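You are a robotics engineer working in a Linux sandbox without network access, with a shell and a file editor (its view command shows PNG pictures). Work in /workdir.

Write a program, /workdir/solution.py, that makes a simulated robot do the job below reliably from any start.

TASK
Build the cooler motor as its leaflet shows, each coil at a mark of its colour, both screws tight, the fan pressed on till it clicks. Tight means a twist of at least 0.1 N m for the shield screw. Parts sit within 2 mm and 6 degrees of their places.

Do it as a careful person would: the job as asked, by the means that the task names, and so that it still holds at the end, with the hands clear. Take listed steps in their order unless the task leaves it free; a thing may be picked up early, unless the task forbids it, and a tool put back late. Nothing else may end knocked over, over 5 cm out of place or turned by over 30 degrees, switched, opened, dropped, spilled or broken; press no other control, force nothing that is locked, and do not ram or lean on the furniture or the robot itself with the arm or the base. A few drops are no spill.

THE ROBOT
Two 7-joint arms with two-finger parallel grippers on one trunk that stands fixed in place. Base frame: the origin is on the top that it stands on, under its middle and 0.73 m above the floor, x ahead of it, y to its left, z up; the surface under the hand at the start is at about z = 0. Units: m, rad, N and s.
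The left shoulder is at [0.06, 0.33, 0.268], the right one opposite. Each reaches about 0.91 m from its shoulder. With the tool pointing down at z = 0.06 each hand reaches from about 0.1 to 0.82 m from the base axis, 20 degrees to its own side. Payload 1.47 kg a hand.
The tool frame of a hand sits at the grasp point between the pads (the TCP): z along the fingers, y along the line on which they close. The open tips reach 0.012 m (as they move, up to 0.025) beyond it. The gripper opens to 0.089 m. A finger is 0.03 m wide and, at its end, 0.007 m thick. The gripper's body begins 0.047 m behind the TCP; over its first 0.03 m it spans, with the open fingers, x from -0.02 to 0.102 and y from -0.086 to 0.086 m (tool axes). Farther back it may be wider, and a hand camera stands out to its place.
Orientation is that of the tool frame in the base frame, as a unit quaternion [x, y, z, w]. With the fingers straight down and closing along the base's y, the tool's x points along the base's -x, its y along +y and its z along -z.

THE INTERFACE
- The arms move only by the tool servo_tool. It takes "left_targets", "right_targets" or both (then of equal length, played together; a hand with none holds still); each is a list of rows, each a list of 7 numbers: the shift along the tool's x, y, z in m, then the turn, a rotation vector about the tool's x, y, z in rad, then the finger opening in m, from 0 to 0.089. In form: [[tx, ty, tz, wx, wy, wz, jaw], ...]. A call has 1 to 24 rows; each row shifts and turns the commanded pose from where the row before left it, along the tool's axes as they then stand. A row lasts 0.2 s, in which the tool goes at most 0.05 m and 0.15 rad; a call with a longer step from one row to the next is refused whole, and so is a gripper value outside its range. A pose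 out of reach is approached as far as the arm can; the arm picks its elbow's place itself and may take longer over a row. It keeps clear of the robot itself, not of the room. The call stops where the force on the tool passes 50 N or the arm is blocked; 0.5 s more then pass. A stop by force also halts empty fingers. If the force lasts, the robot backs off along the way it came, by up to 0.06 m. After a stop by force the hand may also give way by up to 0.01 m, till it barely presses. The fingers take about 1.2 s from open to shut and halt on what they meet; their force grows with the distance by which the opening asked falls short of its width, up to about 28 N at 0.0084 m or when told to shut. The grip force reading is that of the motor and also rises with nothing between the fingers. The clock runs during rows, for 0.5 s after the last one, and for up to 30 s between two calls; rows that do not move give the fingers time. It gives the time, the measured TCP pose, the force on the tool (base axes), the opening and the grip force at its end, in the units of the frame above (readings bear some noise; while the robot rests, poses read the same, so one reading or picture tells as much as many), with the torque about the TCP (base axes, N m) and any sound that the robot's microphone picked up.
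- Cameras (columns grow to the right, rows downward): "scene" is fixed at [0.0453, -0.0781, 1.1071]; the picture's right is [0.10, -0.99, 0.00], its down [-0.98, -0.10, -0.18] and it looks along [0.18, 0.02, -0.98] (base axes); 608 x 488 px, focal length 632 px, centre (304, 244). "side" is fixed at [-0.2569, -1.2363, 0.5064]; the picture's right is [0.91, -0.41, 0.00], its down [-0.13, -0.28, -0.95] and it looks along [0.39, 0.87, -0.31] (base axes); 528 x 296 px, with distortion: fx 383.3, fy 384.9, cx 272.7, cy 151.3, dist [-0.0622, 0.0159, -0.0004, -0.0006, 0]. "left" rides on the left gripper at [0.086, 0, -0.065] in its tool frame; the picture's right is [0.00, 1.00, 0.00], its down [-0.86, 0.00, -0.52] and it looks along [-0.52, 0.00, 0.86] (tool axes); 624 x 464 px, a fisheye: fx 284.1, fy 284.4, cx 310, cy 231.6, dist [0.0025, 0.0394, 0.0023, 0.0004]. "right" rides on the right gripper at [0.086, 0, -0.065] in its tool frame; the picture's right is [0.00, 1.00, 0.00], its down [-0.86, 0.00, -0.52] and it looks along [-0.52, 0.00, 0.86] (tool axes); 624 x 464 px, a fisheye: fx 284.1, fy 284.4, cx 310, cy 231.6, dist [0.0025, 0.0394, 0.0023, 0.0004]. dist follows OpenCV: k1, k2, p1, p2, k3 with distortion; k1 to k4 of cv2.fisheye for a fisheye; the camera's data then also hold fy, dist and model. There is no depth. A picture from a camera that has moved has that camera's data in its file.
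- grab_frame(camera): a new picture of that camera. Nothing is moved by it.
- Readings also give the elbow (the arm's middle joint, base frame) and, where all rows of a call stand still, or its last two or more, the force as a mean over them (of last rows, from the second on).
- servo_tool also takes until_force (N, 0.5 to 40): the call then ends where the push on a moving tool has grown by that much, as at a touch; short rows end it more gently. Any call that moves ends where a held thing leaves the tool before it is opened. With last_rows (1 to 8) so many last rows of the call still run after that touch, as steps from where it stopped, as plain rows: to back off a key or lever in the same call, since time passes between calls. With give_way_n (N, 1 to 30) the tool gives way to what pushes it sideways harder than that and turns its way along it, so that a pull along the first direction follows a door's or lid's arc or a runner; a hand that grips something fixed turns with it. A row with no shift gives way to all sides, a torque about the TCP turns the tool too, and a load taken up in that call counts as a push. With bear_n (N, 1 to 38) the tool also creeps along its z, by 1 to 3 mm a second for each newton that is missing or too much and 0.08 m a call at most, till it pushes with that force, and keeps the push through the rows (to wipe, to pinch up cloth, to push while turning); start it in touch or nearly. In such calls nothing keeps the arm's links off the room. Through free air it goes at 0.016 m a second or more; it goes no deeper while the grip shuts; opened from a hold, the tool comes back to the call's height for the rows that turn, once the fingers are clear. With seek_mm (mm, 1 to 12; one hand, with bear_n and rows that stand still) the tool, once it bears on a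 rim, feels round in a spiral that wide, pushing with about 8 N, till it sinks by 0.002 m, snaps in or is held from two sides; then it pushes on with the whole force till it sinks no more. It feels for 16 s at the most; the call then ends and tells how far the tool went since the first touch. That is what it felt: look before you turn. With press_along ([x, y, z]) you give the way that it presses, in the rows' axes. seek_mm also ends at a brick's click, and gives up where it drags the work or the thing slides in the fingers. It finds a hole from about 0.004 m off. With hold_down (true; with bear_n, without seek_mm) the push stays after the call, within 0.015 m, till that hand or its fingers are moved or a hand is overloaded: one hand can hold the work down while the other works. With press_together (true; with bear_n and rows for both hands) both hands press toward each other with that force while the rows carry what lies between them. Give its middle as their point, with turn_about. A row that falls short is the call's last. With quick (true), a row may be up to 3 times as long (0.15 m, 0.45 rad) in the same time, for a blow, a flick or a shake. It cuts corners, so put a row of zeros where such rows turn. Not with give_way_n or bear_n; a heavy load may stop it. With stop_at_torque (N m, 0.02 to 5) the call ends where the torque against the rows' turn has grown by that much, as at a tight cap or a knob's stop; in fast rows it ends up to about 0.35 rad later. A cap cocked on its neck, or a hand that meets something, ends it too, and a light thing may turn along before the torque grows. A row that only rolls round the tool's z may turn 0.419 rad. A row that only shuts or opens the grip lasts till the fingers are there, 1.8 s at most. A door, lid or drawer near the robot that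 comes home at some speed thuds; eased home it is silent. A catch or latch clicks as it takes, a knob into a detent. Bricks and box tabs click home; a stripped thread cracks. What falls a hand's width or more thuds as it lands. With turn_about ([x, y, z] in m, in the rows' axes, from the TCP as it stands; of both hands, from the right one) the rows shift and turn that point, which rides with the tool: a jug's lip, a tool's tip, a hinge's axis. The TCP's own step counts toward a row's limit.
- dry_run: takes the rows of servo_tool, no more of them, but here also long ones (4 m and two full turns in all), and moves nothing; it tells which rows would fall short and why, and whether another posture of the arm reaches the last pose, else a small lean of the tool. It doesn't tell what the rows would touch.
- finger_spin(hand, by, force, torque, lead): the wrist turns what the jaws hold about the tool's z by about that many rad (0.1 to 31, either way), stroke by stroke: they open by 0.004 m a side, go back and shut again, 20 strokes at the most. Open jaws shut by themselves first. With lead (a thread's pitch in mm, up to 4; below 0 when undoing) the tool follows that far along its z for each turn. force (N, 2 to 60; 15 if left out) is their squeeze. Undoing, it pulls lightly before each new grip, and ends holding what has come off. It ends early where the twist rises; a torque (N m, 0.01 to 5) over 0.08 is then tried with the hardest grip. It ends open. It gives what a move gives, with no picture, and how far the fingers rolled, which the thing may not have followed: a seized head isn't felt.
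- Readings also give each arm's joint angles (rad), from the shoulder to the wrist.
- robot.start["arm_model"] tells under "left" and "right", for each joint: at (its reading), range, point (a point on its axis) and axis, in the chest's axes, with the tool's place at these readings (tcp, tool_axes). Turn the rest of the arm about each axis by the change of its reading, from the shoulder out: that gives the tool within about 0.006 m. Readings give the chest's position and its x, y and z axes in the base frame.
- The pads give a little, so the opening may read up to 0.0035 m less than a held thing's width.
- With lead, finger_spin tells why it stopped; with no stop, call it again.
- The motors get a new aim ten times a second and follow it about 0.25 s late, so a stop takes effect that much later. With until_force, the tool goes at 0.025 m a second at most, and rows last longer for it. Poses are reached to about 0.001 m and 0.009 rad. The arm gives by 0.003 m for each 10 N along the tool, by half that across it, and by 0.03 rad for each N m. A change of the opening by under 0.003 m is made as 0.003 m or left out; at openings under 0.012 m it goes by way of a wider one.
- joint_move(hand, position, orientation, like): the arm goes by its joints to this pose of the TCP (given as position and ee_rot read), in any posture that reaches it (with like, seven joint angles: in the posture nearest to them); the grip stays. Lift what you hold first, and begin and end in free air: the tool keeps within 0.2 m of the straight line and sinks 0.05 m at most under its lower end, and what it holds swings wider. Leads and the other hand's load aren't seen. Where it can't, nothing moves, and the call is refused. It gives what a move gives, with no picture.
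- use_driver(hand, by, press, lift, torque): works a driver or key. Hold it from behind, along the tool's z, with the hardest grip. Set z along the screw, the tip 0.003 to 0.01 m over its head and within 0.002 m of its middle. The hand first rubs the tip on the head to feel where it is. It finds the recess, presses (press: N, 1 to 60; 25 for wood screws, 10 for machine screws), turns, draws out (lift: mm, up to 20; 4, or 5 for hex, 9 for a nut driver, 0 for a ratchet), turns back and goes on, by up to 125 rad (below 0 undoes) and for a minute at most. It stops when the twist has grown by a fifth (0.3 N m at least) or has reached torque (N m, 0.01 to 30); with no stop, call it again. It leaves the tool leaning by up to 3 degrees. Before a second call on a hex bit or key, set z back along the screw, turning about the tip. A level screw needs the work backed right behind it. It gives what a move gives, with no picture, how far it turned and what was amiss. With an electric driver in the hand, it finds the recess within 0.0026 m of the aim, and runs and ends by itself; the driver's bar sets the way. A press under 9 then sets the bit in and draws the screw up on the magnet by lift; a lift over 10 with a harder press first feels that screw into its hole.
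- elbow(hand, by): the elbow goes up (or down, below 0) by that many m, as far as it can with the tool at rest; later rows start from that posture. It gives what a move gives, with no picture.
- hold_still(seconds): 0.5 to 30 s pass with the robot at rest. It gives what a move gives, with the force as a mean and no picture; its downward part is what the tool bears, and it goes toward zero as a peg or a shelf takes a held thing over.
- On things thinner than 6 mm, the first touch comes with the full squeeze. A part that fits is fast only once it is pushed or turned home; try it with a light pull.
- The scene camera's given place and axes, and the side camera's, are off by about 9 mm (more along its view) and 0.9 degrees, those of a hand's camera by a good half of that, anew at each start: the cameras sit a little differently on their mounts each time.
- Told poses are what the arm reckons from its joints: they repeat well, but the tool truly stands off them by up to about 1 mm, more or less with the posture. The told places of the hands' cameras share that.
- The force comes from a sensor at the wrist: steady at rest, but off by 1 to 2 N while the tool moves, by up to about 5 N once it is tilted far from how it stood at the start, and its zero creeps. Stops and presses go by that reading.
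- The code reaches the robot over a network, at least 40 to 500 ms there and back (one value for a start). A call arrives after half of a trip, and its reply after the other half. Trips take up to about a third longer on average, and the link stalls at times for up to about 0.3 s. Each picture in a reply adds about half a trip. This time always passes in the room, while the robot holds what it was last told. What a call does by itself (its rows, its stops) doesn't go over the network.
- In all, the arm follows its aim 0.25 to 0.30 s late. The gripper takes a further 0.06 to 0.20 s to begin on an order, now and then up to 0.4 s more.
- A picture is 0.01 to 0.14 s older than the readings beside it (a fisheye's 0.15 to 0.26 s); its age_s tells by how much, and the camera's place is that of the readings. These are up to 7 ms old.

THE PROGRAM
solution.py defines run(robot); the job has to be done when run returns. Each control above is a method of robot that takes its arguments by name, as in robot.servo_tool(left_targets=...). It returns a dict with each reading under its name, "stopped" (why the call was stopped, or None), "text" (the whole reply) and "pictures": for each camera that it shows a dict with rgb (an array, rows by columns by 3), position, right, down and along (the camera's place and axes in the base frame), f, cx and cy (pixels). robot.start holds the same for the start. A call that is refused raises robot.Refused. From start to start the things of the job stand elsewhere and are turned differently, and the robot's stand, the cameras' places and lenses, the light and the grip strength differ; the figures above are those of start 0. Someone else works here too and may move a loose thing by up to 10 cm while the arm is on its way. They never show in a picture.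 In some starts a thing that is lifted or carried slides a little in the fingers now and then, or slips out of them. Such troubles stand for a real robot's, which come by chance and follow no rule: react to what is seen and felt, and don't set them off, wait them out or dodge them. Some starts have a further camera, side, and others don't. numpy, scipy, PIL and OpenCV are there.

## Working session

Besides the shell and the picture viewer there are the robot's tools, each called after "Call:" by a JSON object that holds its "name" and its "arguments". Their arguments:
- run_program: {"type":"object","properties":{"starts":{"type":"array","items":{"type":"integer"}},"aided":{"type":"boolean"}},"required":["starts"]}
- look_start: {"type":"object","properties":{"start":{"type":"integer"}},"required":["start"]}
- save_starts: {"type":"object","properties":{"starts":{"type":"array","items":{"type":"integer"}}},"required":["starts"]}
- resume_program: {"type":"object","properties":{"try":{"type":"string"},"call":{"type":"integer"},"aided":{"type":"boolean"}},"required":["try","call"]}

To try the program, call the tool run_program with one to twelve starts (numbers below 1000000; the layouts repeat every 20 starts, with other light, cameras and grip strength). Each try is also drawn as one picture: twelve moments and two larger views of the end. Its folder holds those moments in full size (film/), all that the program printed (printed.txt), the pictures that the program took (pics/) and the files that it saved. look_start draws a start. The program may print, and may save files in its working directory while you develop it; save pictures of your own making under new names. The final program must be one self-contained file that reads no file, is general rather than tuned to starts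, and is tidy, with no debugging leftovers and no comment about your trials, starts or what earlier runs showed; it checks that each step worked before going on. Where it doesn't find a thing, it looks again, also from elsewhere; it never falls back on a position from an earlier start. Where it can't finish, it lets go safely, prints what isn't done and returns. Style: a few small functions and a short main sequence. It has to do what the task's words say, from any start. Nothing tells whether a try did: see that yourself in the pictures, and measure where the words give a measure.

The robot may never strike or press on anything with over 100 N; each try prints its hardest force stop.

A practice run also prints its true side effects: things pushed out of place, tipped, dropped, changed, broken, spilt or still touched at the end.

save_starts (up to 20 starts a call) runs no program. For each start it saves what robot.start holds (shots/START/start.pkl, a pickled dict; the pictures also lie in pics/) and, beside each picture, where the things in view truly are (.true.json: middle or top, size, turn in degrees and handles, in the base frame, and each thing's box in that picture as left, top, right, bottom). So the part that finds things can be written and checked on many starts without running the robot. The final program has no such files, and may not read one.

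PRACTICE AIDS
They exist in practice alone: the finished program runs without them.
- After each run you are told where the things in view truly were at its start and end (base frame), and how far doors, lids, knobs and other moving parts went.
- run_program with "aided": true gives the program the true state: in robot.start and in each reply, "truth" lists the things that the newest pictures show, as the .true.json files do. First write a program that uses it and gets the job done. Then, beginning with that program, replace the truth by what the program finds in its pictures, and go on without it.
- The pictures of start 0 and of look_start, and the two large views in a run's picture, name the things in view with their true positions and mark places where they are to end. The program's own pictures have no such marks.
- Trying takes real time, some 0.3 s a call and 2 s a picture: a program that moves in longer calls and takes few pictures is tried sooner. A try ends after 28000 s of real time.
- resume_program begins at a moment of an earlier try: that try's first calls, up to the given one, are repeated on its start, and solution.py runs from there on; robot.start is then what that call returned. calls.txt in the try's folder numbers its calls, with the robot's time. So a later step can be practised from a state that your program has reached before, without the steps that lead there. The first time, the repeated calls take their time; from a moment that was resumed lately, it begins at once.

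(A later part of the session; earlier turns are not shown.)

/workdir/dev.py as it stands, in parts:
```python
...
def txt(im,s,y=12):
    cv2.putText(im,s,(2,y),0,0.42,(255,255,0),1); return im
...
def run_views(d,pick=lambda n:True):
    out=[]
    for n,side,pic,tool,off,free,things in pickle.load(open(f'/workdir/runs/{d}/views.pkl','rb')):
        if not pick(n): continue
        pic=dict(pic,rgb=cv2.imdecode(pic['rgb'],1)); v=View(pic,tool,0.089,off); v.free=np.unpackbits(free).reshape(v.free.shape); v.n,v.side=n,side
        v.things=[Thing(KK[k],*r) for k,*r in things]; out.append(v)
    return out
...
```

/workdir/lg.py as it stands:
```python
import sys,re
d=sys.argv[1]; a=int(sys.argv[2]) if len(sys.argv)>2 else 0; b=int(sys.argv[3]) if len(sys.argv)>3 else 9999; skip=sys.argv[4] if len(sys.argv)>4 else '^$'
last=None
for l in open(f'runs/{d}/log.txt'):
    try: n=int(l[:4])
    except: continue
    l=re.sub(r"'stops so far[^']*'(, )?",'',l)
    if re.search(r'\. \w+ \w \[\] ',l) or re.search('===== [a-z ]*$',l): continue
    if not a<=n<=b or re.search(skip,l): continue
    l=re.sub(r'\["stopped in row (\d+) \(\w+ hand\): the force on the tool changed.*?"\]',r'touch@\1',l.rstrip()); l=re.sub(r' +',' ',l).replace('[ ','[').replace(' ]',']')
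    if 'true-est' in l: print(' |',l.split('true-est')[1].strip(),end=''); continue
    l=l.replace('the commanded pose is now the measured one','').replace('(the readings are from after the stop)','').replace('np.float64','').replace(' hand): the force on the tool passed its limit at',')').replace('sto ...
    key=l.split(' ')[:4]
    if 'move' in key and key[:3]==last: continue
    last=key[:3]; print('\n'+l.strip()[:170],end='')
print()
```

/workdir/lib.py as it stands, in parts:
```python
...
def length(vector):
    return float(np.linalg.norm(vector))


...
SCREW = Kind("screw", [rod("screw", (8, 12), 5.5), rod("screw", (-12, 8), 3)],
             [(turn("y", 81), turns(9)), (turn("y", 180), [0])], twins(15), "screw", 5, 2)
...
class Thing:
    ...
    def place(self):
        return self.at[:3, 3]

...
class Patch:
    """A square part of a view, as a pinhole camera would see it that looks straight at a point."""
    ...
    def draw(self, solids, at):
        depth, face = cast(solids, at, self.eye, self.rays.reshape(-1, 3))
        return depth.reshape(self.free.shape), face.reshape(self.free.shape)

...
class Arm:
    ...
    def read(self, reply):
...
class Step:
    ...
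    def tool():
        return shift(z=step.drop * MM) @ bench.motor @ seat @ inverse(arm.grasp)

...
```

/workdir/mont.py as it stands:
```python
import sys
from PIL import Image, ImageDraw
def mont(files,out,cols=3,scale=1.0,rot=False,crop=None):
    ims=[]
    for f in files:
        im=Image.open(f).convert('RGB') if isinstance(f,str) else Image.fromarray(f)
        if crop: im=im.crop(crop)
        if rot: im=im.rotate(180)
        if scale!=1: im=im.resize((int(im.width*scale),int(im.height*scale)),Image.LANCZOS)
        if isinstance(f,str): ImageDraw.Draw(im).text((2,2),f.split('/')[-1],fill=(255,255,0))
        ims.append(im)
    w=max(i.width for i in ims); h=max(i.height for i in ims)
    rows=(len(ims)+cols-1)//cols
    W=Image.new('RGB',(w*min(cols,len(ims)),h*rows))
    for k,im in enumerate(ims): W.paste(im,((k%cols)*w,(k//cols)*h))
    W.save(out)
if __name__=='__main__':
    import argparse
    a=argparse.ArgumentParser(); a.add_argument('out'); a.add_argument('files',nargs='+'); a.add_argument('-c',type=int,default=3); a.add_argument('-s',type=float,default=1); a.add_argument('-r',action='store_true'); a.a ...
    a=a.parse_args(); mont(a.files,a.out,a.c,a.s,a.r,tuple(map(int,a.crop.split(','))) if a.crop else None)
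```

Call:
{"name": "run_program", "arguments": {"starts": [40,42,45,47,50,53,56,58,41,48,57,46], "aided": true}}

```text
start 40: the program ran to its end; ended at 2186 s after 822 calls; force stops 0; side effects: none; picture: runs/034_start40/film.png
truly, at the start (base frame, m): blued spring washer middle [0.24, -0.272, 0.015], turned -90.0 degrees; sealed motor bearing middle [0.24, -0.327, 0.018], turned -90.0 degrees; red pole coil middle [0.259, 0.05, 0.02], turned -99.0 degrees; yellow pole coil middle [0.316, 0.023, 0.02], turned -43.0 degrees; red pole coil middle [0.092, 0.008, 0.02], turned -97.0 degrees; yellow pole coil middle [0.289, 0.103, 0.02], turned -35.0 degrees; red pole coil middle [0.155, 0.179, 0.02], turned -37.0 degrees; yellow pole coil middle [0.308, 0.202, 0.02], turned -12.0 degrees; red pole coil middle [0.163, 0.232, 0.02], turned 83.0 degrees; yellow pole coil middle [0.224, 0.175, 0.02], turned -178.0 degrees; cage rotor middle [0.527, -0.387, 0.042], turned -80.0 degrees; brass rotor spacer middle [0.171, -0.457, 0.005], turned -79.0 degrees; sealed motor bearing middle [0.24, -0.383, 0.018], turned -90.0 degrees; upper motor shield middle [0.435, 0.075, 0.013], turned -10.0 degrees; black water slinger middle [0.483, -0.156, 0.003], turned -38.0 degrees; shield screw middle [0.334, -0.278, 0.004], turned 94.0 degrees
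truly, at the end (base frame, m): sealed motor bearing middle [0.356, -0.09, 0.057], turned -38.0 degrees; red pole coil middle [0.391, -0.09, 0.03], turned -1.0 degrees; yellow pole coil middle [0.381, -0.065, 0.03], turned 44.0 degrees; red pole coil middle [0.32, -0.09, 0.03], turned 179.0 degrees; yellow pole coil middle [0.329, -0.115, 0.03], turned -136.0 degrees; red pole coil middle [0.356, -0.054, 0.03], turned 89.0 degrees; yellow pole coil middle [0.33, -0.064, 0.03], turned 134.0 degrees; red pole coil middle [0.355, -0.126, 0.03], turned -91.0 degrees; yellow pole coil middle [0.38, -0.116, 0.03], turned -45.0 degrees; cage rotor middle [0.355, -0.09, 0.049], turned -15.0 degrees; sealed motor bearing middle [0.356, -0.09, 0.01], turned -16.0 degrees; upper motor shield middle [0.356, -0.091, 0.055], turned -78.0 degrees; black water slinger middle [0.356, -0.09, 0.071], turned -61.0 degrees; shield screw middle [0.354, -0.156, 0.042], turned -103.0 degrees; shield screw middle [0.356, -0.024, 0.042], turned 106.0 degrees; cream cooling fan middle [0.355, -0.09, 0.087], turned 60.0 degrees
510 the shield does not sit right (0.5 mm high); trying again
755 the fan is not where it was; trying again
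772 the fan is not where it was; trying again
822 The motor is built.
calls 822 t 2186.1 real 5653

start 42: the program ran to its end; ended at 2052 s after 850 calls; force stops 0; side effects: none; picture: runs/034_start42/film.png
truly, at the start (base frame, m): blued spring washer middle [0.24, -0.172, 0.015], turned -90.0 degrees; sealed motor bearing middle [0.24, -0.227, 0.018], turned -90.0 degrees; red pole coil middle [0.095, 0.012, 0.02], turned -175.0 degrees; yellow pole coil middle [0.315, 0.139, 0.02], turned 35.0 degrees; red pole coil middle [0.201, 0.061, 0.02], turned 92.0 degrees; yellow pole coil middle [0.251, 0.21, 0.02], turned 17.0 degrees; red pole coil middle [0.135, 0.133, 0.02], turned 54.0 degrees; yellow pole coil middle [0.255, 0.146, 0.02], turned -119.0 degrees; red pole coil middle [0.204, 0.364, 0.02], turned -127.0 degrees; yellow pole coil middle [0.393, 0.289, 0.02], turned -18.0 degrees; cage rotor middle [0.168, -0.107, 0.042], turned -63.0 degrees; brass rotor spacer middle [0.227, 0.01, 0.005], turned 99.0 degrees; sealed motor bearing middle [0.24, -0.283, 0.018], turned -90.0 degrees; upper motor shield middle [0.435, 0.175, 0.013], turned -10.0 degrees; black water slinger middle [0.466, -0.048, 0.003], turned -112.0 degrees; shield screw middle [0.498, -0.203, 0.004], turned 91.0 degrees
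truly, at the end (base frame, m): sealed motor bearing middle [0.355, 0.01, 0.01], turned -165.0 degrees; yellow pole coil middle [0.38, 0.035, 0.03], turned 47.0 degrees; red pole coil middle [0.391, 0.011, 0.03], turned 1.0 degrees; yellow pole coil middle [0.33, 0.034, 0.03], turned 136.0 degrees; red pole coil middle [0.355, 0.045, 0.03], turned 92.0 degrees; yellow pole coil middle [0.381, -0.014, 0.03], turned -45.0 degrees; red pole coil middle [0.356, -0.025, 0.03], turned -91.0 degrees; yellow pole coil middle [0.33, -0.015, 0.03], turned -132.0 degrees; cage rotor middle [0.355, 0.01, 0.049], turned -84.0 degrees; sealed motor bearing middle [0.355, 0.011, 0.057], turned -70.0 degrees; upper motor shield middle [0.355, 0.011, 0.055], turned -89.0 degrees; black water slinger middle [0.355, 0.01, 0.071], turned -6.0 degrees; shield screw middle [0.356, -0.056, 0.042], turned -134.0 degrees; cream cooling fan middle [0.355, 0.01, 0.087], turned -118.0 degrees
129 the red coil is not where it was; trying again
501 the shield lies otherwise than it seemed; trying again
504 the shield lies otherwise than it seemed; trying again
539 there is no room for the fingers at the screw; trying again
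850 The motor is built.
calls 850 t 2051.6 real 5202

start 45: the program ran to its end; ended at 2008 s after 777 calls; force stops 0; side effects: none; picture: runs/034_start45/film.png
truly, at the start (base frame, m): blued spring washer middle [0.24, -0.272, 0.015], turned -90.0 degrees; sealed motor bearing middle [0.24, -0.327, 0.018], turned -90.0 degrees; red pole coil middle [0.193, -0.042, 0.02], turned 144.0 degrees; yellow pole coil middle [0.208, 0.027, 0.02], turned 1.0 degrees; red pole coil middle [0.124, 0.042, 0.02], turned 85.0 degrees; yellow pole coil middle [0.293, 0.123, 0.02], turned -5.0 degrees; red pole coil middle [0.173, 0.129, 0.02], turned 72.0 degrees; yellow pole coil middle [0.357, 0.221, 0.02], turned 56.0 degrees; red pole coil middle [0.205, 0.29, 0.02], turned -133.0 degrees; yellow pole coil middle [0.297, 0.253, 0.02], turned -162.0 degrees; cage rotor middle [0.484, -0.213, 0.042], turned -71.0 degrees; brass rotor spacer middle [0.139, -0.109, 0.005], turned 88.0 degrees; sealed motor bearing middle [0.24, -0.383, 0.018], turned -90.0 degrees; upper motor shield middle [0.435, 0.075, 0.013], turned -10.0 degrees; black water slinger middle [0.104, -0.256, 0.003], turned -31.0 degrees; shield screw middle [0.408, -0.282, 0.004], turned 33.0 degrees
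truly, at the end (base frame, m): sealed motor bearing middle [0.354, -0.091, 0.057], turned -39.0 degrees; red pole coil middle [0.319, -0.09, 0.03], turned -179.0 degrees; yellow pole coil middle [0.381, -0.065, 0.03], turned 45.0 degrees; red pole coil middle [0.355, -0.126, 0.03], turned -89.0 degrees; yellow pole coil middle [0.38, -0.115, 0.03], turned -45.0 degrees; red pole coil middle [0.391, -0.09, 0.03], turned 1.0 degrees; yellow pole coil middle [0.33, -0.065, 0.03], turned 135.0 degrees; red pole coil middle [0.355, -0.054, 0.03], turned 90.0 degrees; yellow pole coil middle [0.33, -0.115, 0.03], turned -134.0 degrees; cage rotor middle [0.355, -0.091, 0.049], turned -88.0 degrees; sealed motor bearing middle [0.355, -0.09, 0.01], turned -33.0 degrees; upper motor shield middle [0.354, -0.092, 0.055], turned -73.0 degrees; black water slinger middle [0.104, -0.256, 0.003], turned -31.0 degrees; shield screw middle [0.348, -0.031, 0.034], turned 52.0 degrees; shield screw middle [0.334, -0.03, 0.042], turned 129.0 degrees; cream cooling fan middle [0.498, 0.25, 0.01], turned 18.0 degrees
508 the screw does not sit right (-3.3 mm high); trying again
548 the screw does not sit right (-3.2 mm high); trying again
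580 the screw is not where it was; trying again
593 the screw is not where it was; trying again
626 the screw is not where it was; trying again
653 neither hand gets at the screw or its place; trying again
762 neither hand gets at the screw or its place; trying again
775 the screw is not where it was
776 Not done: screw, screw, tightening the screws, slinger, fan
calls 776 t 2008.2 real 4313

start 47: the program ran to its end; ended at 2108 s after 743 calls; force stops 50, the hardest at 109 N; side effects: none; picture: runs/034_start47/film.png
truly, at the start (base frame, m): blued spring washer middle [0.24, -0.172, 0.015], turned -90.0 degrees; sealed motor bearing middle [0.24, -0.227, 0.018], turned -90.0 degrees; red pole coil middle [0.265, 0.163, 0.02], turned 106.0 degrees; yellow pole coil middle [0.221, 0.115, 0.02], turned 79.0 degrees; red pole coil middle [0.142, 0.247, 0.02], turned -167.0 degrees; yellow pole coil middle [0.298, 0.216, 0.02], turned -20.0 degrees; red pole coil middle [0.221, 0.255, 0.02], turned 50.0 degrees; yellow pole coil middle [0.331, 0.307, 0.02], turned 112.0 degrees; red pole coil middle [0.18, 0.328, 0.02], turned 40.0 degrees; yellow pole coil middle [0.345, 0.415, 0.02], turned 157.0 degrees; cage rotor middle [0.236, -0.065, 0.042], turned 137.0 degrees; brass rotor spacer middle [0.299, -0.281, 0.005], turned 107.0 degrees; sealed motor bearing middle [0.24, -0.283, 0.018], turned -90.0 degrees; upper motor shield middle [0.435, 0.175, 0.013], turned -10.0 degrees; black water slinger middle [0.167, -0.055, 0.003], turned -138.0 degrees; shield screw middle [0.587, -0.228, 0.004], turned -80.0 degrees
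truly, at the end (base frame, m): blued spring washer middle [0.355, 0.01, 0.005], turned 147.0 degrees; sealed motor bearing middle [0.355, 0.011, 0.01], turned -156.0 degrees; red pole coil middle [0.319, 0.011, 0.03], turned -177.0 degrees; yellow pole coil middle [0.33, 0.035, 0.03], turned 136.0 degrees; red pole coil middle [0.391, 0.011, 0.03], turned -1.0 degrees; yellow pole coil middle [0.38, -0.014, 0.03], turned -47.0 degrees; red pole coil middle [0.355, -0.025, 0.03], turned -90.0 degrees; yellow pole coil middle [0.329, -0.015, 0.03], turned -132.0 degrees; red pole coil middle [0.355, 0.046, 0.03], turned 90.0 degrees; yellow pole coil middle [0.38, 0.035, 0.03], turned 45.0 degrees; cage rotor middle [0.355, 0.011, 0.049], turned 170.0 degrees; brass rotor spacer middle [0.355, 0.011, 0.049], turned 73.0 degrees; sealed motor bearing middle [0.355, 0.01, 0.057], turned -61.0 degrees; upper motor shield middle [0.355, 0.01, 0.055], turned -90.0 degrees; black water slinger middle [0.167, -0.055, 0.003], turned -138.0 degrees; shield screw middle [0.587, -0.228, 0.004], turned -80.0 degrees
539 neither hand gets at the screw or its place; trying again
549 neither hand gets at the screw or its place; trying again
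558 neither hand gets at the screw or its place; trying again
647 neither hand gets at the screw or its place; trying again
656 neither hand gets at the screw or its place; trying again
665 neither hand gets at the screw or its place; trying again
674 neither hand gets at the screw or its place; trying again
742 neither hand gets at the screw or its place
743 Not done: screw, tightening the screws, slinger, fan
calls 743 t 2107.3 real 3677

start 50: the program ran to its end; ended at 1189 s after 601 calls; force stops 0; side effects: cm screw is still touched; picture: runs/034_start50/film.png
truly, at the start (base frame, m): blued spring washer middle [0.24, -0.172, 0.015], turned -90.0 degrees; sealed motor bearing middle [0.24, -0.227, 0.018], turned -90.0 degrees; red pole coil middle [0.217, 0.041, 0.02], turned -93.0 degrees; yellow pole coil middle [0.255, 0.127, 0.02], turned -30.0 degrees; red pole coil middle [0.103, 0.206, 0.02], turned -152.0 degrees; yellow pole coil middle [0.219, 0.19, 0.02], turned 129.0 degrees; red pole coil middle [0.242, 0.26, 0.02], turned 125.0 degrees; yellow pole coil middle [0.302, 0.261, 0.02], turned -1.0 degrees; red pole coil middle [0.257, 0.397, 0.02], turned -57.0 degrees; yellow pole coil middle [0.3, 0.335, 0.02], turned -42.0 degrees; cage rotor middle [0.119, -0.158, 0.038], turned 131.0 degrees; brass rotor spacer middle [0.341, -0.121, 0.005], turned 34.0 degrees; sealed motor bearing middle [0.24, -0.283, 0.018], turned -90.0 degrees; upper motor shield middle [0.425, 0.183, 0.013], turned -8.0 degrees; black water slinger middle [0.144, -0.188, 0.003], turned -8.0 degrees; shield screw middle [0.357, -0.167, 0.004], turned 120.0 degrees
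truly, at the end (base frame, m): blued spring washer middle [0.356, 0.009, 0.005], turned 145.0 degrees; sealed motor bearing middle [0.356, 0.009, 0.01], turned -152.0 degrees; red pole coil middle [0.321, 0.01, 0.03], turned 177.0 degrees; yellow pole coil middle [0.382, 0.034, 0.03], turned 44.0 degrees; red pole coil middle [0.355, -0.027, 0.03], turned -92.0 degrees; yellow pole coil middle [0.332, 0.035, 0.03], turned 133.0 degrees; red pole coil middle [0.392, 0.008, 0.03], turned -1.0 degrees; yellow pole coil middle [0.38, -0.017, 0.03], turned -46.0 degrees; red pole coil middle [0.357, 0.044, 0.03], turned 89.0 degrees; yellow pole coil middle [0.33, -0.016, 0.03], turned -137.0 degrees; cage rotor middle [0.356, 0.009, 0.049], turned -109.0 degrees; brass rotor spacer middle [0.356, 0.009, 0.049], turned -20.0 degrees; upper motor shield middle [0.357, 0.009, 0.055], turned -91.0 degrees; black water slinger middle [0.144, -0.188, 0.003], turned -8.0 degrees; shield screw middle [0.357, -0.167, 0.004], turned 120.0 degrees; shield screw middle [0.317, 0.006, 0.225], turned 28.0 degrees
546 the right arm finds no way; trying again
549 the right arm finds no way; trying again
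*arguments)
  File "solution.py", line 1680, in fit
    bring(bench, step)
    ~~~~~^^^^^^^^^^^^^
  File "solution.py", line 1671, in bring
    insert(bench, arm, step, inverse(bench.motor) @ shift(z=-step.drop * MM) @ goal)
    ~~~~~~^^^^^^^^^^^^^^^^^^^^^^^^^^^^^^^^^^^^^^^^^^^^^^^^^^^^^^^^^^^^^^^^^^^^^^^^^^
  File "solution.py", line 1587, in insert
    thing, views = arm.held, [look_over(bench, arm, tool(), bench.lead.place)]
                              ~~~~~~~~~^^^^^^^^^^^^^^^^^^^^^^^^^^^^^^^^^^^^^^
  File "solution.py", line 1165, in look_over
    travel(bench, arm, next((tool for tool, posture in zip(tools[good], angles[good]) if shown(tool) and bench.room(
    ~~~~~~^^^^^^^^^^^^^^^^^^^^^^^^^^^^^^^^^^^^^^^^^^^^^^^^^^^^^^^^^^^^^^^^^^^^^^^^^^^^^^^^^^^^^^^^^^^^^^^^^^^^^^^^^^
        tool, outline, arm.held) > 0.015 and forearm_room(bench, arm, [posture]) >= FOREARM), high))
        ^^^^^^^^^^^^^^^^^^^^^^^^^^^^^^^^^^^^^^^^^^^^^^^^^^^^^^^^^^^^^^^^^^^^^^^^^^^^^^^^^^^^^^^^^^^^
  File "solution.py", line 1149, in travel
    swing(bench, arm, tool)
    ~~~~~^^^^^^^^^^^^^^^^^^
  File "solution.py", line 1131, in swing
    arm.feel(gate(bench, arm, arm.aim), force=None, pace=0.025)
             ~~~~^^^^^^^^^^^^^^^^^^^^^
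  File "solution.py", line 1116, in gate
    tools = np.array([shift(*share * way * min(1, 0.18 / length(way))) @ tool for share in (0, 0.33, 0.67, 1)])
                                                  ~~~~~^~~~~~~~~~~~~
ZeroDivisionError: float division by zero

calls 549 t 1185.0 real 2575

start 53: the program ran to its end; ended at 2523 s after 914 calls; force stops 0; side effects: none; picture: runs/034_start53/film.png
truly, at the start (base frame, m): blued spring washer middle [0.24, -0.472, 0.015], turned -90.0 degrees; sealed motor bearing middle [0.24, -0.527, 0.018], turned -90.0 degrees; red pole coil middle [0.17, -0.189, 0.02], turned 124.0 degrees; yellow pole coil middle [0.313, -0.15, 0.02], turned -6.0 degrees; red pole coil middle [0.245, -0.195, 0.02], turned 0.0 degrees; yellow pole coil middle [0.316, -0.105, 0.02], turned -1.0 degrees; red pole coil middle [0.354, 0.019, 0.02], turned -2.0 degrees; yellow pole coil middle [0.256, -0.089, 0.02], turned 37.0 degrees; red pole coil middle [0.063, -0.105, 0.02], turned -104.0 degrees; yellow pole coil middle [0.207, 0.081, 0.02], turned 175.0 degrees; cage rotor middle [0.153, -0.587, 0.042], turned 118.0 degrees; brass rotor spacer middle [0.211, -0.092, 0.005], turned -95.0 degrees; sealed motor bearing middle [0.24, -0.583, 0.018], turned -90.0 degrees; upper motor shield middle [0.435, -0.125, 0.013], turned -10.0 degrees; black water slinger middle [0.259, -0.336, 0.003], turned 55.0 degrees; shield screw middle [0.296, -0.396, 0.004], turned 50.0 degrees
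truly, at the end (base frame, m): blued spring washer middle [0.355, -0.29, 0.005], turned 14.0 degrees; sealed motor bearing middle [0.355, -0.289, 0.057], turned 16.0 degrees; red pole coil middle [0.319, -0.29, 0.03], turned 180.0 degrees; yellow pole coil middle [0.33, -0.315, 0.03], turned -133.0 degrees; red pole coil middle [0.355, -0.254, 0.03], turned 90.0 degrees; yellow pole coil middle [0.33, -0.265, 0.03], turned 135.0 degrees; red pole coil middle [0.391, -0.29, 0.03], turned 1.0 degrees; yellow pole coil middle [0.381, -0.315, 0.03], turned -45.0 degrees; red pole coil middle [0.355, -0.325, 0.03], turned -90.0 degrees; yellow pole coil middle [0.381, -0.265, 0.03], turned 45.0 degrees; cage rotor middle [0.356, -0.289, 0.049], turned -152.0 degrees; brass rotor spacer middle [0.356, -0.29, 0.049], turned -118.0 degrees; sealed motor bearing middle [0.355, -0.29, 0.01], turned 9.0 degrees; upper motor shield middle [0.355, -0.289, 0.055], turned -90.0 degrees; black water slinger middle [0.356, -0.289, 0.071], turned -9.0 degrees; shield screw middle [0.355, -0.224, 0.042], turned 51.0 degrees
637 the screw is not tight yet (the bit has found no recess); trying again
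659 the screw is not tight yet (the bit has left its recess); trying again
682 the screw is not tight yet (the bit has slid off the head); trying again
704 the screw is not tight yet (the bit has left its recess); trying again
727 the screw is not tight yet (the bit has slid off the head); trying again
914 The motor is built.
calls 914 t 2522.7 real 6601

start 56: the program ran to its end; ended at 977 s after 431 calls; force stops 0; side effects: none; picture: runs/034_start56/film.png
truly, at the start (base frame, m): blued spring washer middle [0.24, -0.272, 0.015], turned -90.0 degrees; sealed motor bearing middle [0.24, -0.327, 0.018], turned -90.0 degrees; red pole coil middle [0.171, -0.034, 0.02], turned -93.0 degrees; yellow pole coil middle [0.185, -0.083, 0.02], turned -164.0 degrees; red pole coil middle [0.284, 0.032, 0.02], turned 22.0 degrees; yellow pole coil middle [0.314, 0.114, 0.02], turned -29.0 degrees; red pole coil middle [0.206, 0.102, 0.02], turned -5.0 degrees; yellow pole coil middle [0.208, 0.159, 0.02], turned 6.0 degrees; red pole coil middle [0.183, 0.327, 0.02], turned 11.0 degrees; yellow pole coil middle [0.163, 0.258, 0.02], turned 157.0 degrees; cage rotor middle [0.352, -0.398, 0.022], turned -91.0 degrees; brass rotor spacer middle [0.187, 0.017, 0.005], turned -112.0 degrees; sealed motor bearing middle [0.24, -0.383, 0.018], turned -90.0 degrees; upper motor shield middle [0.433, 0.08, 0.013], turned -11.0 degrees; black water slinger middle [0.229, -0.019, 0.003], turned -7.0 degrees; shield screw middle [0.319, -0.244, 0.004], turned -1.0 degrees
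truly, at the end (base frame, m): sealed motor bearing middle [0.24, -0.327, 0.018], turned -90.0 degrees; red pole coil middle [0.389, -0.091, 0.03], turned -3.0 degrees; yellow pole coil middle [0.328, -0.115, 0.03], turned -138.0 degrees; red pole coil middle [0.353, -0.126, 0.03], turned -91.0 degrees; yellow pole coil middle [0.379, -0.066, 0.03], turned 43.0 degrees; red pole coil middle [0.355, -0.055, 0.03], turned 90.0 degrees; yellow pole coil middle [0.33, -0.064, 0.03], turned 135.0 degrees; red pole coil middle [0.318, -0.089, 0.03], turned 178.0 degrees; yellow pole coil middle [0.378, -0.116, 0.03], turned -47.0 degrees; cage rotor middle [0.299, 0.029, 0.022], turned 119.0 degrees; brass rotor spacer middle [0.187, 0.017, 0.005], turned -112.0 degrees; sealed motor bearing middle [0.354, -0.09, 0.011], turned -23.0 degrees; upper motor shield middle [0.433, 0.08, 0.013], turned -11.0 degrees; black water slinger middle [0.229, -0.019, 0.003], turned -7.0 degrees; shield screw middle [0.319, -0.244, 0.004], turned -1.0 degrees; shield screw middle [0.438, -0.199, 0.004], turned -83.0 degrees
376 the rotor lies otherwise than it seemed; trying again
379 the rotor lies otherwise than it seemed; trying again
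385 the rotor is not where it was; trying again
398 the rotor lies otherwise than it seemed; trying again
401 the rotor lies otherwise than it seemed; trying again
403 the rotor lies otherwise than it seemed; trying again
405 the rotor lies otherwise than it seemed; trying again
429 the rotor lies otherwise than it seemed
431 Not done: rotor, spacer, bearing, shield, screw, screw, tightening the screws, slinger, fan
calls 431 t 977.4 real 2129

start 58: the program ran to its end; ended at 957 s after 494 calls; force stops 0; side effects: cm spacer is still touched; picture: runs/034_start58/film.png
truly, at the start (base frame, m): blued spring washer middle [0.24, -0.272, 0.015], turned -90.0 degrees; sealed motor bearing middle [0.239, -0.327, 0.018], turned -91.0 degrees; red pole coil middle [0.204, 0.021, 0.02], turned -64.0 degrees; yellow pole coil middle [0.276, 0.013, 0.02], turned -1.0 degrees; red pole coil middle [0.218, 0.128, 0.02], turned 112.0 degrees; yellow pole coil middle [0.396, 0.078, 0.02], turned -7.0 degrees; red pole coil middle [0.205, 0.192, 0.02], turned -9.0 degrees; yellow pole coil middle [0.317, 0.077, 0.02], turned 6.0 degrees; red pole coil middle [0.254, 0.351, 0.02], turned 11.0 degrees; yellow pole coil middle [0.303, 0.254, 0.02], turned 108.0 degrees; cage rotor middle [0.475, -0.16, 0.042], turned -70.0 degrees; brass rotor spacer middle [0.111, -0.263, 0.005], turned -45.0 degrees; sealed motor bearing middle [0.24, -0.383, 0.018], turned -90.0 degrees; upper motor shield middle [0.173, -0.127, 0.013], turned -25.0 degrees; black water slinger middle [0.487, -0.289, 0.003], turned -58.0 degrees; shield screw middle [0.389, -0.318, 0.004], turned -42.0 degrees
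truly, at the end (base frame, m): sealed motor bearing middle [0.355, -0.09, 0.01], turned -50.0 degrees; red pole coil middle [0.355, -0.125, 0.03], turned -89.0 degrees; yellow pole coil middle [0.329, -0.115, 0.03], turned -134.0 degrees; red pole coil middle [0.319, -0.09, 0.03], turned -180.0 degrees; yellow pole coil middle [0.38, -0.066, 0.03], turned 45.0 degrees; red pole coil middle [0.391, -0.089, 0.03], turned -2.0 degrees; yellow pole coil middle [0.38, -0.115, 0.03], turned -45.0 degrees; red pole coil middle [0.355, -0.054, 0.03], turned 89.0 degrees; yellow pole coil middle [0.329, -0.065, 0.03], turned 131.0 degrees; cage rotor middle [0.355, -0.091, 0.049], turned -87.0 degrees; brass rotor spacer middle [0.112, -0.263, 0.005], turned -44.0 degrees; sealed motor bearing middle [0.24, -0.383, 0.018], turned -90.0 degrees; upper motor shield middle [0.3, 0.09, 0.013], turned -54.0 degrees; black water slinger middle [0.487, -0.289, 0.003], turned -58.0 degrees; cream cooling fan middle [0.446, 0.181, 0.01], turned -88.0 degrees; red cross screwdriver middle [0.317, -0.421, 0.015], turned 104.0 degrees
434 the right arm finds no way; trying again
440 the right arm finds no way; trying again
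446 the right arm finds no way; trying again
452 the right arm finds no way; trying again
458 the right arm finds no way; trying again
464 the right arm finds no way; trying again
470 the right arm finds no way; trying again
476 the right arm finds no way
482 the right arm finds no way; trying again
488 the right arm finds no way; trying again
494 the right arm finds no way
494 Not done: spacer, bearing, shield, screw, screw, tightening the screws, slinger, fan
calls 494 t 956.8 real 2141

start 41: the program ran to its end; ended at 1764 s after 787 calls; force stops 0; side effects: cm driver is still touched; picture: runs/034_start41/film.png
truly, at the start (base frame, m): blued spring washer middle [0.24, -0.372, 0.015], turned -90.0 degrees; sealed motor bearing middle [0.24, -0.427, 0.018], turned -90.0 degrees; red pole coil middle [0.287, 0.068, 0.02], turned 141.0 degrees; yellow pole coil middle [0.201, -0.166, 0.02], turned 45.0 degrees; red pole coil middle [0.137, -0.047, 0.02], turned -172.0 degrees; yellow pole coil middle [0.263, -0.034, 0.02], turned 25.0 degrees; red pole coil middle [0.204, 0.034, 0.02], turned 134.0 degrees; yellow pole coil middle [0.129, 0.027, 0.02], turned -134.0 degrees; red pole coil middle [0.127, 0.098, 0.02], turned 34.0 degrees; yellow pole coil middle [0.282, 0.162, 0.02], turned -99.0 degrees; cage rotor middle [0.454, -0.258, 0.042], turned 4.0 degrees; brass rotor spacer middle [0.4, -0.583, 0.005], turned -162.0 degrees; sealed motor bearing middle [0.24, -0.483, 0.018], turned -90.0 degrees; upper motor shield middle [0.435, -0.025, 0.013], turned -10.0 degrees; black water slinger middle [0.094, -0.418, 0.003], turned 67.0 degrees; shield screw middle [0.506, -0.334, 0.004], turned -55.0 degrees
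truly, at the end (base frame, m): cage rotor middle [0.353, -0.189, 0.049], turned 40.0 degrees; upper motor shield middle [0.353, -0.189, 0.055], turned -88.0 degrees; black water slinger middle [0.094, -0.418, 0.003], turned 67.0 degrees; shield screw middle [0.351, -0.123, 0.046], turned -40.0 degrees; shield screw middle [0.356, -0.255, 0.048], turned -70.0 degrees; cream cooling fan middle [0.434, 0.15, 0.01], turned -25.0 degrees; red cross screwdriver middle [0.358, -0.123, 0.222], turned -85.0 degrees; cooler motor frame middle [0.353, -0.189, 0.021], turned -88.0 degrees; cooler motor leaflet middle [0.629, -0.19, 0.133], turned -90.0 degrees; scrap tray middle [0.285, 0.54, 0.013], turned -90.0 degrees
410 the bearing slipped out; trying again
427 the bearing is not where it was; trying again
617 the screw is not tight yet (the bit has slid off the head); trying again
639 the screw is not tight yet (the bit has found no recess); trying again
663 the screw is not tight yet (the bit has left its recess); trying again
685 the screw is not tight yet (the bit has left its recess); trying again
707 the screw is not tight yet (the bit has left its recess); trying again
729 the screw is not tight yet (the bit has left its recess); trying again
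751 the screw is not tight yet (the bit has left its recess); trying again
773 the screw is not tight yet (the bit has left its recess)
773 the screw is not tight yet (the bit has left its recess)
774 there is no spot for the driver; trying again
774 there is no spot for the driver; trying again
774 there is no spot for the driver
calls 774 t 1763.7 real 4412

start 48: the program ran to its end; ended at 787 s after 286 calls; force stops 0; side effects: none; picture: runs/034_start48/film.png
truly, at the start (base frame, m): blued spring washer middle [0.19, -0.172, 0.015], turned -90.0 degrees; sealed motor bearing middle [0.19, -0.227, 0.018], turned -90.0 degrees; red pole coil middle [0.168, 0.009, 0.02], turned 130.0 degrees; yellow pole coil middle [0.254, 0.125, 0.02], turned -34.0 degrees; red pole coil middle [0.055, 0.155, 0.02], turned -135.0 degrees; yellow pole coil middle [0.154, 0.124, 0.02], turned -12.0 degrees; red pole coil middle [0.112, 0.236, 0.02], turned 30.0 degrees; yellow pole coil middle [0.288, 0.295, 0.02], turned 15.0 degrees; red pole coil middle [0.001, 0.221, 0.02], turned 118.0 degrees; yellow pole coil middle [0.146, 0.291, 0.02], turned 139.0 degrees; cage rotor middle [0.08, 0.062, 0.042], turned 147.0 degrees; brass rotor spacer middle [0.242, -0.37, 0.005], turned -122.0 degrees; sealed motor bearing middle [0.19, -0.283, 0.018], turned -90.0 degrees; upper motor shield middle [0.378, 0.176, 0.013], turned -7.0 degrees; black water slinger middle [0.128, -0.119, 0.003], turned -124.0 degrees; shield screw middle [0.455, -0.256, 0.004], turned -141.0 degrees
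truly, at the end (base frame, m): blued spring washer middle [0.305, 0.01, 0.006], turned 168.0 degrees; sealed motor bearing middle [0.19, -0.227, 0.018], turned -90.0 degrees; red pole coil middle [0.269, 0.01, 0.03], turned -180.0 degrees; yellow pole coil middle [0.254, 0.125, 0.02], turned -34.0 degrees; red pole coil middle [0.305, -0.025, 0.03], turned -88.0 degrees; yellow pole coil middle [0.154, 0.124, 0.02], turned -12.0 degrees; red pole coil middle [0.112, 0.236, 0.02], turned 30.0 degrees; yellow pole coil middle [0.288, 0.295, 0.02], turned 15.0 degrees; red pole coil middle [0.341, 0.009, 0.03], turned 3.0 degrees; yellow pole coil middle [0.146, 0.291, 0.02], turned 139.0 degrees; cage rotor middle [0.08, 0.062, 0.042], turned 147.0 degrees; brass rotor spacer middle [0.242, -0.37, 0.005], turned -122.0 degrees; sealed motor bearing middle [0.305, 0.01, 0.011], turned -54.0 degrees; upper motor shield middle [0.378, 0.176, 0.013], turned -7.0 degrees; black water slinger middle [0.128, -0.119, 0.003], turned -124.0 degrees; shield screw middle [0.455, -0.256, 0.004], turned -141.0 degrees
196 the left hand was held up; trying again
200 the left hand was held up; trying again
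249 the left hand was held up; trying again
253 the left hand was held up; trying again
258 the left hand was held up; trying again
264 the left hand was held up; trying again
269 the left hand was held up; trying again
275 the left hand was held up; trying again
280 the left hand was held up; trying again
285 the left hand was held up
286 Not done: red coil, yellow coil, yellow coil, yellow coil, yellow coil, rotor, spacer, bearing, shield, screw, screw, tightening the screws, slinger, fan
calls 286 t 786.7 real 1656

start 57: the program ran to its end; ended at 2076 s after 806 calls; force stops 2, the hardest at 50 N; side effects: cm driver is still touched; picture: runs/034_start57/film.png
truly, at the start (base frame, m): blued spring washer middle [0.24, -0.172, 0.015], turned -90.0 degrees; sealed motor bearing middle [0.24, -0.227, 0.018], turned -90.0 degrees; red pole coil middle [0.174, 0.061, 0.02], turned -109.0 degrees; yellow pole coil middle [0.275, 0.147, 0.02], turned -1.0 degrees; red pole coil middle [0.186, 0.193, 0.02], turned -51.0 degrees; yellow pole coil middle [0.208, 0.127, 0.02], turned 14.0 degrees; red pole coil middle [0.19, 0.246, 0.02], turned -101.0 degrees; yellow pole coil middle [0.329, 0.281, 0.02], turned -179.0 degrees; red pole coil middle [0.189, 0.358, 0.02], turned -145.0 degrees; yellow pole coil middle [0.305, 0.351, 0.02], turned -38.0 degrees; cage rotor middle [0.245, -0.015, 0.042], turned -103.0 degrees; brass rotor spacer middle [0.469, 0.01, 0.005], turned 48.0 degrees; sealed motor bearing middle [0.24, -0.283, 0.018], turned -90.0 degrees; upper motor shield middle [0.435, 0.175, 0.013], turned -10.0 degrees; black water slinger middle [0.232, 0.047, 0.003], turned 48.0 degrees; shield screw middle [0.481,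 -0.119, 0.004], turned -45.0 degrees
truly, at the end (base frame, m): blued spring washer middle [0.352, 0.01, 0.005], turned 133.0 degrees; sealed motor bearing middle [0.353, 0.011, 0.057], turned -163.0 degrees; red pole coil middle [0.317, 0.009, 0.03], turned -179.0 degrees; yellow pole coil middle [0.378, -0.015, 0.03], turned -44.0 degrees; red pole coil middle [0.353, 0.046, 0.03], turned 91.0 degrees; yellow pole coil middle [0.327, 0.035, 0.03], turned 136.0 degrees; red pole coil middle [0.389, 0.01, 0.03], turned 1.0 degrees; yellow pole coil middle [0.378, 0.036, 0.03], turned 46.0 degrees; red pole coil middle [0.353, -0.026, 0.03], turned -89.0 degrees; yellow pole coil middle [0.328, -0.015, 0.03], turned -134.0 degrees; cage rotor middle [0.353, 0.01, 0.049], turned -58.0 degrees; upper motor shield middle [0.352, 0.011, 0.055], turned -89.0 degrees; black water slinger middle [0.232, 0.047, 0.003], turned 48.0 degrees; shield screw middle [0.352, 0.076, 0.048], turned 74.0 degrees; shield screw middle [0.354, -0.056, 0.046], turned 93.0 degrees; cream cooling fan middle [0.484, 0.331, 0.01], turned -92.0 degrees
650 the screw is not tight yet (the bit has found no recess); trying again
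673 the screw is not tight yet (the bit has found no recess); trying again
695 the screw is not tight yet (the bit has slid off the head); trying again
717 the screw is not tight yet (the bit has slid off the head); trying again
739 the screw is not tight yet (the bit has slid off the head); trying again
761 the screw is not tight yet (the bit has slid off the head); trying again
783 the screw is not tight yet (the bit has slid off the head); trying again
805 the screw is not tight yet (the bit has left its recess)
805 the screw is not tight yet (the bit has left its recess)
806 there is no spot for the driver; trying again
806 there is no spot for the driver; trying again
806 there is no spot for the driver
806 Not done: tightening the screws, slinger, fan
calls 806 t 2076.0 real 5533

start 46: the program ran to its end; ended at 904 s after 328 calls; force stops 1, the hardest at 50 N; side effects: none; picture: runs/034_start46/film.png
truly, at the start (base frame, m): blued spring washer middle [0.24, -0.372, 0.015], turned -90.0 degrees; sealed motor bearing middle [0.24, -0.427, 0.018], turned -90.0 degrees; red pole coil middle [0.132, -0.168, 0.02], turned -70.0 degrees; yellow pole coil middle [0.254, -0.029, 0.02], turned 9.0 degrees; red pole coil middle [0.234, -0.079, 0.02], turned -146.0 degrees; yellow pole coil middle [0.307, 0.001, 0.02], turned -22.0 degrees; red pole coil middle [0.181, 0.035, 0.02], turned 62.0 degrees; yellow pole coil middle [0.266, 0.101, 0.02], turned 11.0 degrees; red pole coil middle [0.099, 0.172, 0.02], turned 137.0 degrees; yellow pole coil middle [0.206, 0.13, 0.02], turned -177.0 degrees; cage rotor middle [0.172, -0.254, 0.042], turned 137.0 degrees; brass rotor spacer middle [0.118, -0.408, 0.005], turned -148.0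 degrees; sealed motor bearing middle [0.24, -0.483, 0.018], turned -90.0 degrees; upper motor shield middle [0.434, -0.03, 0.013], turned -11.0 degrees; black water slinger middle [0.096, -0.561, 0.003], turned -145.0 degrees; shield screw middle [0.405, -0.457, 0.004], turned 30.0 degrees
truly, at the end (base frame, m): blued spring washer middle [0.355, -0.19, 0.006], turned -4.0 degrees; sealed motor bearing middle [0.355, -0.19, 0.011], turned -27.0 degrees; red pole coil middle [0.354, 0.104, 0.012], turned 68.0 degrees; yellow pole coil middle [0.254, -0.029, 0.02], turned 9.0 degrees; red pole coil middle [0.319, -0.19, 0.03], turned -180.0 degrees; yellow pole coil middle [0.307, 0.001, 0.02], turned -22.0 degrees; red pole coil middle [0.39, -0.19, 0.03], turned -1.0 degrees; yellow pole coil middle [0.266, 0.101, 0.02], turned 11.0 degrees; red pole coil middle [0.355, -0.226, 0.03], turned -90.0 degrees; yellow pole coil middle [0.206, 0.13, 0.02], turned -177.0 degrees; cage rotor middle [0.172, -0.254, 0.042], turned 137.0 degrees; brass rotor spacer middle [0.118, -0.408, 0.005], turned -148.0 degrees; sealed motor bearing middle [0.24, -0.483, 0.018], turned -90.0 degrees; upper motor shield middle [0.434, -0.03, 0.013], turned -11.0 degrees; black water slinger middle [0.096, -0.561, 0.003], turned -145.0 degrees; shield screw middle [0.405, -0.457, 0.004], turned 30.0 degrees
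200 the red coil slipped out; trying again
262 the fingers met something at the red coil; trying again
270 the red coil lies otherwise than it seemed; trying again
275 the red coil lies otherwise than it seemed; trying again
281 the red coil lies otherwise than it seemed; trying again
285 the red coil lies otherwise than it seemed; trying again
310 the fingers met something at the red coil; trying again
318 the fingers met something at the red coil; trying again
326 the fingers met something at the red coil
328 Not done: red coil, yellow coil, yellow coil, yellow coil, yellow coil, rotor, spacer, bearing, shield, screw, screw, tightening the screws, slinger, fan
calls 328 t 904.2 real 1788
```

```bash
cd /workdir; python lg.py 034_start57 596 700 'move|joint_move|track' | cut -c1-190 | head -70
```

```text
596 . servo_tool l touch@3 [-0.1 0.1 0.8]
596 left 4.2 [-0.1 -0.8]
597 . servo_tool l ['the left tool went since the first touch: [0.0009, 0.004, -0.0068]', 'row 8 (left hand): sank; '] [0.3 -0.4 1.2]
597 seek row 8 (left hand): sank;  [1.3 3.1 -2.8]
598 left -2.7 [1.3 3.1]
604 . servo_tool l touch@13 [0.1 0.5 0.7]
604 proud -0.2
605 ===== job 17 t 1440.0 real 3170 cpu 289
610 confirm driver 0.67 [0.4 -0.7 0. -0. -0. -0.3]
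613 confirm driver 0.67 [0. 1. -0. 0. -0. -0.2]
616 gap 28.6 27.5
619 held driver [-1.3 -0.1 2.7 -1.1 -1.2 0.4]
625 gap 29.6 32.0
632 . servo_tool l touch@21 [0.1 0. 0.8]
632 driver longer by 4.4
636 tip [-1. 5.5 178.] [[-1.5, 4.4], [-1.6, 4.3]] | [0.8 1.5 0.] yaw -89.0 -179 tilt 0 | [1.5 0.2 0.] yaw -89.0 -179 tilt 0
647 . servo_tool l touch@9 [-0.2 0.5 0.6]
647 touched [352.5 -55.4 57.7] [352.7 -55.6 48.1]
649 . use_driver l ['turned: 0.541'] [0.2 0.4 -0.5]
649 driven None
650 . use_driver l ['turned: 0.0', 'stopped: the bit has found no recess'] [0. 0.8 1.3]
650 driven the bit has found no recess
650 !! the screw is not tight yet (the bit has found no recess); trying again
655 . servo_tool l touch@24 [0.1 0.3 1.]
655 driver longer by -0.3
659 tip [-4.5 3.5 177.7] [[-4.9, 2.2], [-4.9, 2.2]] | [1.5 0.7 0.] yaw -88.0 -179 tilt 0 | [1.9 0. 0.] yaw -88.0 -179 tilt 0
670 . servo_tool l touch@9 [0. 0.4 1.]
670 touched [351.8 -55.4 57.5] [352.2 -54.7 48.1]
672 . use_driver l ['turned: 0.716'] [0.1 0.6 -0.5]
672 driven None
673 . use_driver l ['turned: 0.0', 'stopped: the bit has found no recess'] [0.2 0.5 -0.5]
673 driven the bit has found no recess
673 !! the screw is not tight yet (the bit has found no recess); trying again
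678 . servo_tool l touch@24 [0.1 0.6 0.8]
678 driver longer by -0.2
682 tip [-4.5 1. 177.5] [[-4.8, 0.0], [-4.7, 0.0]] | [2. -0.2 0.] yaw -88.0 -179 tilt 0 | [2. 0.7 0.] yaw -88.0 -179 tilt 0
693 . servo_tool l touch@9 [-0.6 0.4 1.1]
693 touched [352.2 -55.2 56.3] [352.5 -55. 48.]
695 . use_driver l ['turned: 0.0', 'stopped: the bit has slid off the head'] [-0.1 0.3 -0.3]
695 driven the bit has slid off the head
695 !! the screw is not tight yet (the bit has slid off the head); trying again
700 . servo_tool l touch@24 [0. 0.5 0.7]
700 driver longer by -0.1
```

```bash
cd /workdir; for s in 40 42 53 41 57; do echo == $s; grep -E "tip \[|touched|driven|longer|use_driver" runs/034_start$s/log.txt | sed -E "s/'stops so far[^']*'//; s/ +/ /g" | cut -c1-175 | grep -v "driven None" | awk '/use_driver/{if(n++<100) print substr($0,1,150); next} {print}' | grep -E "tip|touched|driven" | tr '\n' ' ' | sed -E 's/ ([0-9]+ tip)/\n\1/g' | cut -c1-200; echo; done
```

```text
== 40

620 tip [ 1. -2.5 173.5] [[0.7, -4.2], [0.5, -4.0]]  631 touched [355.5 -22.7 58.1] [355.6 -23.3 47.9]  635 driven the twist has grown 
644 tip [ -4.5 -2.5 173.4] [[-5.2, -1.6], [-5.2, -1.4]]  655 touched [355.9 -23. 51.8] [355.9 -23.3 47.9] 
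665 tip [ -4.5 -0.5 173.2] [[-4.5, -0.8], [-5.0, -1.4]]  676 touched [ 354.9 -155.5 58.2] [ 355.2 -154.9 48.1]  681 driven the twist has grown 
690 tip [ -9. 1. 172.7] [[-10.0, -0.6], [-10.0, -0.6]]  701 touched [ 353.8 -155.1 51.9] [ 355. -154.9 48.1] 

== 42

682 tip [ -0.5 2.5 177.9] [[-0.7, 2.0], [-1.0, 2.0]]  693 touched [354.1 -54.3 57.8] [354.4 -55.1 48. ]  698 driven the twist has grown 
707 tip [ -9.5 -0.5 177.2] [[-9.9, -1.1], [-9.7, -1.2]]  718 touched [355.7 -54.4 51.4] [356.4 -54.7 48. ] 
728 tip [ -9.5 0. 176.9] [[-10.0, -1.1], [-9.8, -1.1]]  739 touched [352.9 77.3 57.9] [352.4 77.7 48. ]  744 driven the twist has grown 
753 tip [-23. 2. 175.1] [[-23.9, 0.3], [-23.8, 0.0]]  764 touched [352.7 77.6 52.1] [352.4 77. 48. ] 

== 53

624 tip [ -1.5 -6. 178.6] [[-1.7, -7.0], [-2.1, -6.8]]  635 touched [ 353.1 -355.5 57.3] [ 353.4 -354.9 48. ]  637 driven the bit has found no recess 
646 tip [ -3.5 -2. 178.2] [[-3.9, -2.7], [-3.6, -2.7]]  657 touched [ 353.9 -356.4 56.7] [ 353.9 -355.1 48. ]  659 driven the bit has left its recess 
668 tip [ -3. -2. 178.2] [[-3.4, -2.4], [-3.4, -2.3]]  679 touched [ 353.7 -356. 56.3] [ 353.9 -355.1 48. ]  682 driven the bit has slid off the head 
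691 tip [ -3. -2. 178.3] [[-3.1, -2.4], [-3.4, -2.5]]  702 touched [ 353.9 -356.2 54.8] [ 353.2 -355.2 48. ]  704 driven the bit has left its recess 
713 tip [ -3.5 -2. 177.9] [[-3.9, -2.8], [-3.3, -2.8]]  724 touched [ 354. -355.9 54.6] [ 352.9 -355.2 48. ]  727 driven the bit has slid off the head 
736 tip [ -6. 0. 177.6] [[-6.9, -0.6], [-6.9, -0.5]]  747 touched [ 353.8 -356.4 52.1] [ 354.2 -354.9 48. ]  749 driven the twist has grown 
758 tip [ -1.5 0. 177.4] [[-1.7, -0.6], [-1.9, -0.6]]  769 touched [ 354.6 -355.9 52.7] [ 354.6 -354.9 48. ] 
779 tip [ -2. 0. 177.3] [[-2.1, -0.4], [-2.1, -0.4]]  790 touched [ 354.2 -224.4 58.2] [ 354.5 -224.1 48. ]  794 driven the twist has grown 
803 tip [-10. 1. 176.9] [[-10.5, -0.2], [-10.2, -0.1]]  814 touched [ 353.9 -224.4 52. ] [ 354.5 -224.1 48. ] 

== 41

604 tip [ -1.5 -4. 177.4] [[-2.2, -4.8], [-2.3, -4.7]]  615 touched [ 349.9 -123.1 57.9] [ 349.8 -122.3 48. ]  617 driven the bit has slid off the head 
626 tip [ -2.5 0. 177.4] [[-3.0, -0.7], [-3.2, -0.6]]  637 touched [ 349.6 -124.1 54.3] [ 349.4 -122.7 48. ]  639 driven the bit has found no recess 
650 tip [ -2. 0. 174.] [[-2.2, -0.7], [-2.3, -0.6]]  661 touched [ 350.4 -123.5 55.5] [ 349.6 -122.8 48. ]  663 driven the bit has left its recess 
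672 tip [ -1.5 0. 172.3] [[-1.9, -0.6], [-2.1, -0.6]]  683 touched [ 349.9 -123.5 57. ] [ 349.6 -122.8 48. ]  685 driven the bit has left its recess 
694 tip [ -1. 0. 172.3] [[-1.5, -0.8], [-1.6, -0.8]]  705 touched [ 350.2 -123.5 56.7] [ 349.2 -123.1 48. ]  707 driven the bit has left its recess 
716 tip [ -1.5 0. 172.4] [[-1.6, -0.7], [-1.8, -0.8]]  727 touched [ 350.4 -123.5 56.5] [ 349.2 -122.7 48. ]  729 driven the bit has left its recess 
738 tip [ -1. 0. 172.2] [[-1.6, -0.7], [-1.9, -0.8]]  749 touched [ 349.8 -123.7 56.5] [ 349.2 -122.7 48. ]  751 driven the bit has left its recess 
760 tip [ -1. 0. 172.2] [[-1.5, -0.8], [-1.7, -0.8]]  771 touched [ 350. -123.4 55.9] [ 349.8 -122.6 48. ]  773 driven the bit has left its recess 

== 57

636 tip [ -1. 5.5 178. ] [[-1.5, 4.4], [-1.6, 4.3]]  647 touched [352.5 -55.4 57.7] [352.7 -55.6 48.1]  650 driven the bit has found no recess 
659 tip [ -4.5 3.5 177.7] [[-4.9, 2.2], [-4.9, 2.2]]  670 touched [351.8 -55.4 57.5] [352.2 -54.7 48.1]  673 driven the bit has found no recess 
682 tip [ -4.5 1. 177.5] [[-4.8, 0.0], [-4.7, 0.0]]  693 touched [352.2 -55.2 56.3] [352.5 -55. 48. ]  695 driven the bit has slid off the head 
704 tip [ -3.5 1. 177.4] [[-3.7, 0.1], [-3.7, 0.1]]  715 touched [352.1 -55.4 56.1] [352.3 -54.9 48. ]  717 driven the bit has slid off the head 
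726 tip [-11. 1. 176.8] [[-12.2, -0.1], [-12.2, -0.2]]  737 touched [352.2 -55.4 55.8] [352.9 -55.3 48. ]  739 driven the bit has slid off the head 
748 tip [-11. 1. 176.7] [[-12.2, -0.2], [-12.2, -0.1]]  759 touched [351.6 -55.4 55.9] [352.1 -55.1 48. ]  761 driven the bit has slid off the head 
770 tip [-18.5 2. 175.8] [[-19.7, 1.0], [-19.7, 1.0]]  781 touched [352.3 -55.1 55.6] [352.2 -54.7 48. ]  783 driven the bit has slid off the head 
792 tip [-19.5 2. 175.8] [[-20.1, 1.3], [-20.1, 1.2]]  803 touched [352. -55.2 55.6] [351.6 -54.7 48. ]  805 driven the bit has left its recess 
```

```bash
cd /workdir; cat > t66.py <<'E'
from dev import *
import lib,sys,re
def shots(d,ns=None,n=200):
    log=open(f'runs/{d}/log.txt').read(); T=[int(m) for m in re.findall(r'(\d+) touched',log)]
    ims=[]
    for v in run_views(d,lambda k:any(t-2<=k<=t-1 for t in T)):
        sc=min((t for t in v.things if t.kind is SCREW),key=lambda t:length(t.place[:2]-v.tool[:2,3]))
        p=Patch(v,sc.place+(0,0,.011),0.016,n); im=np.ascontiguousarray(np.clip(255*(np.maximum(p.rgb,0)/255)**(1/1.4),0,255).astype(np.uint8))
        f=SCREW.regions[p.draw(SCREW.solids,sc.at)[1]]; e=(f!=np.roll(f,1,0))|(f!=np.roll(f,1,1)); im[e]=im[e]*0.6+np.array([0,255,0])*0.4
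        ims.append(txt(np.ascontiguousarray(im[::-1,::-1]),f'{d[-2:]} {v.n}'))
    return ims
ims=[]
for d in sys.argv[1:]: ims+=shots(d)[:7]; ims+=[np.zeros_like(ims[0])]*(-len(ims)%7)
cv2.imwrite('v/a.jpg',np.vstack([np.hstack(ims[i:i+7]) for i in range(0,len(ims),7)])[...,::-1])
E
python t66.py 034_start40 034_start42 034_start53 034_start41 034_start57
```

```text
(no output)
```

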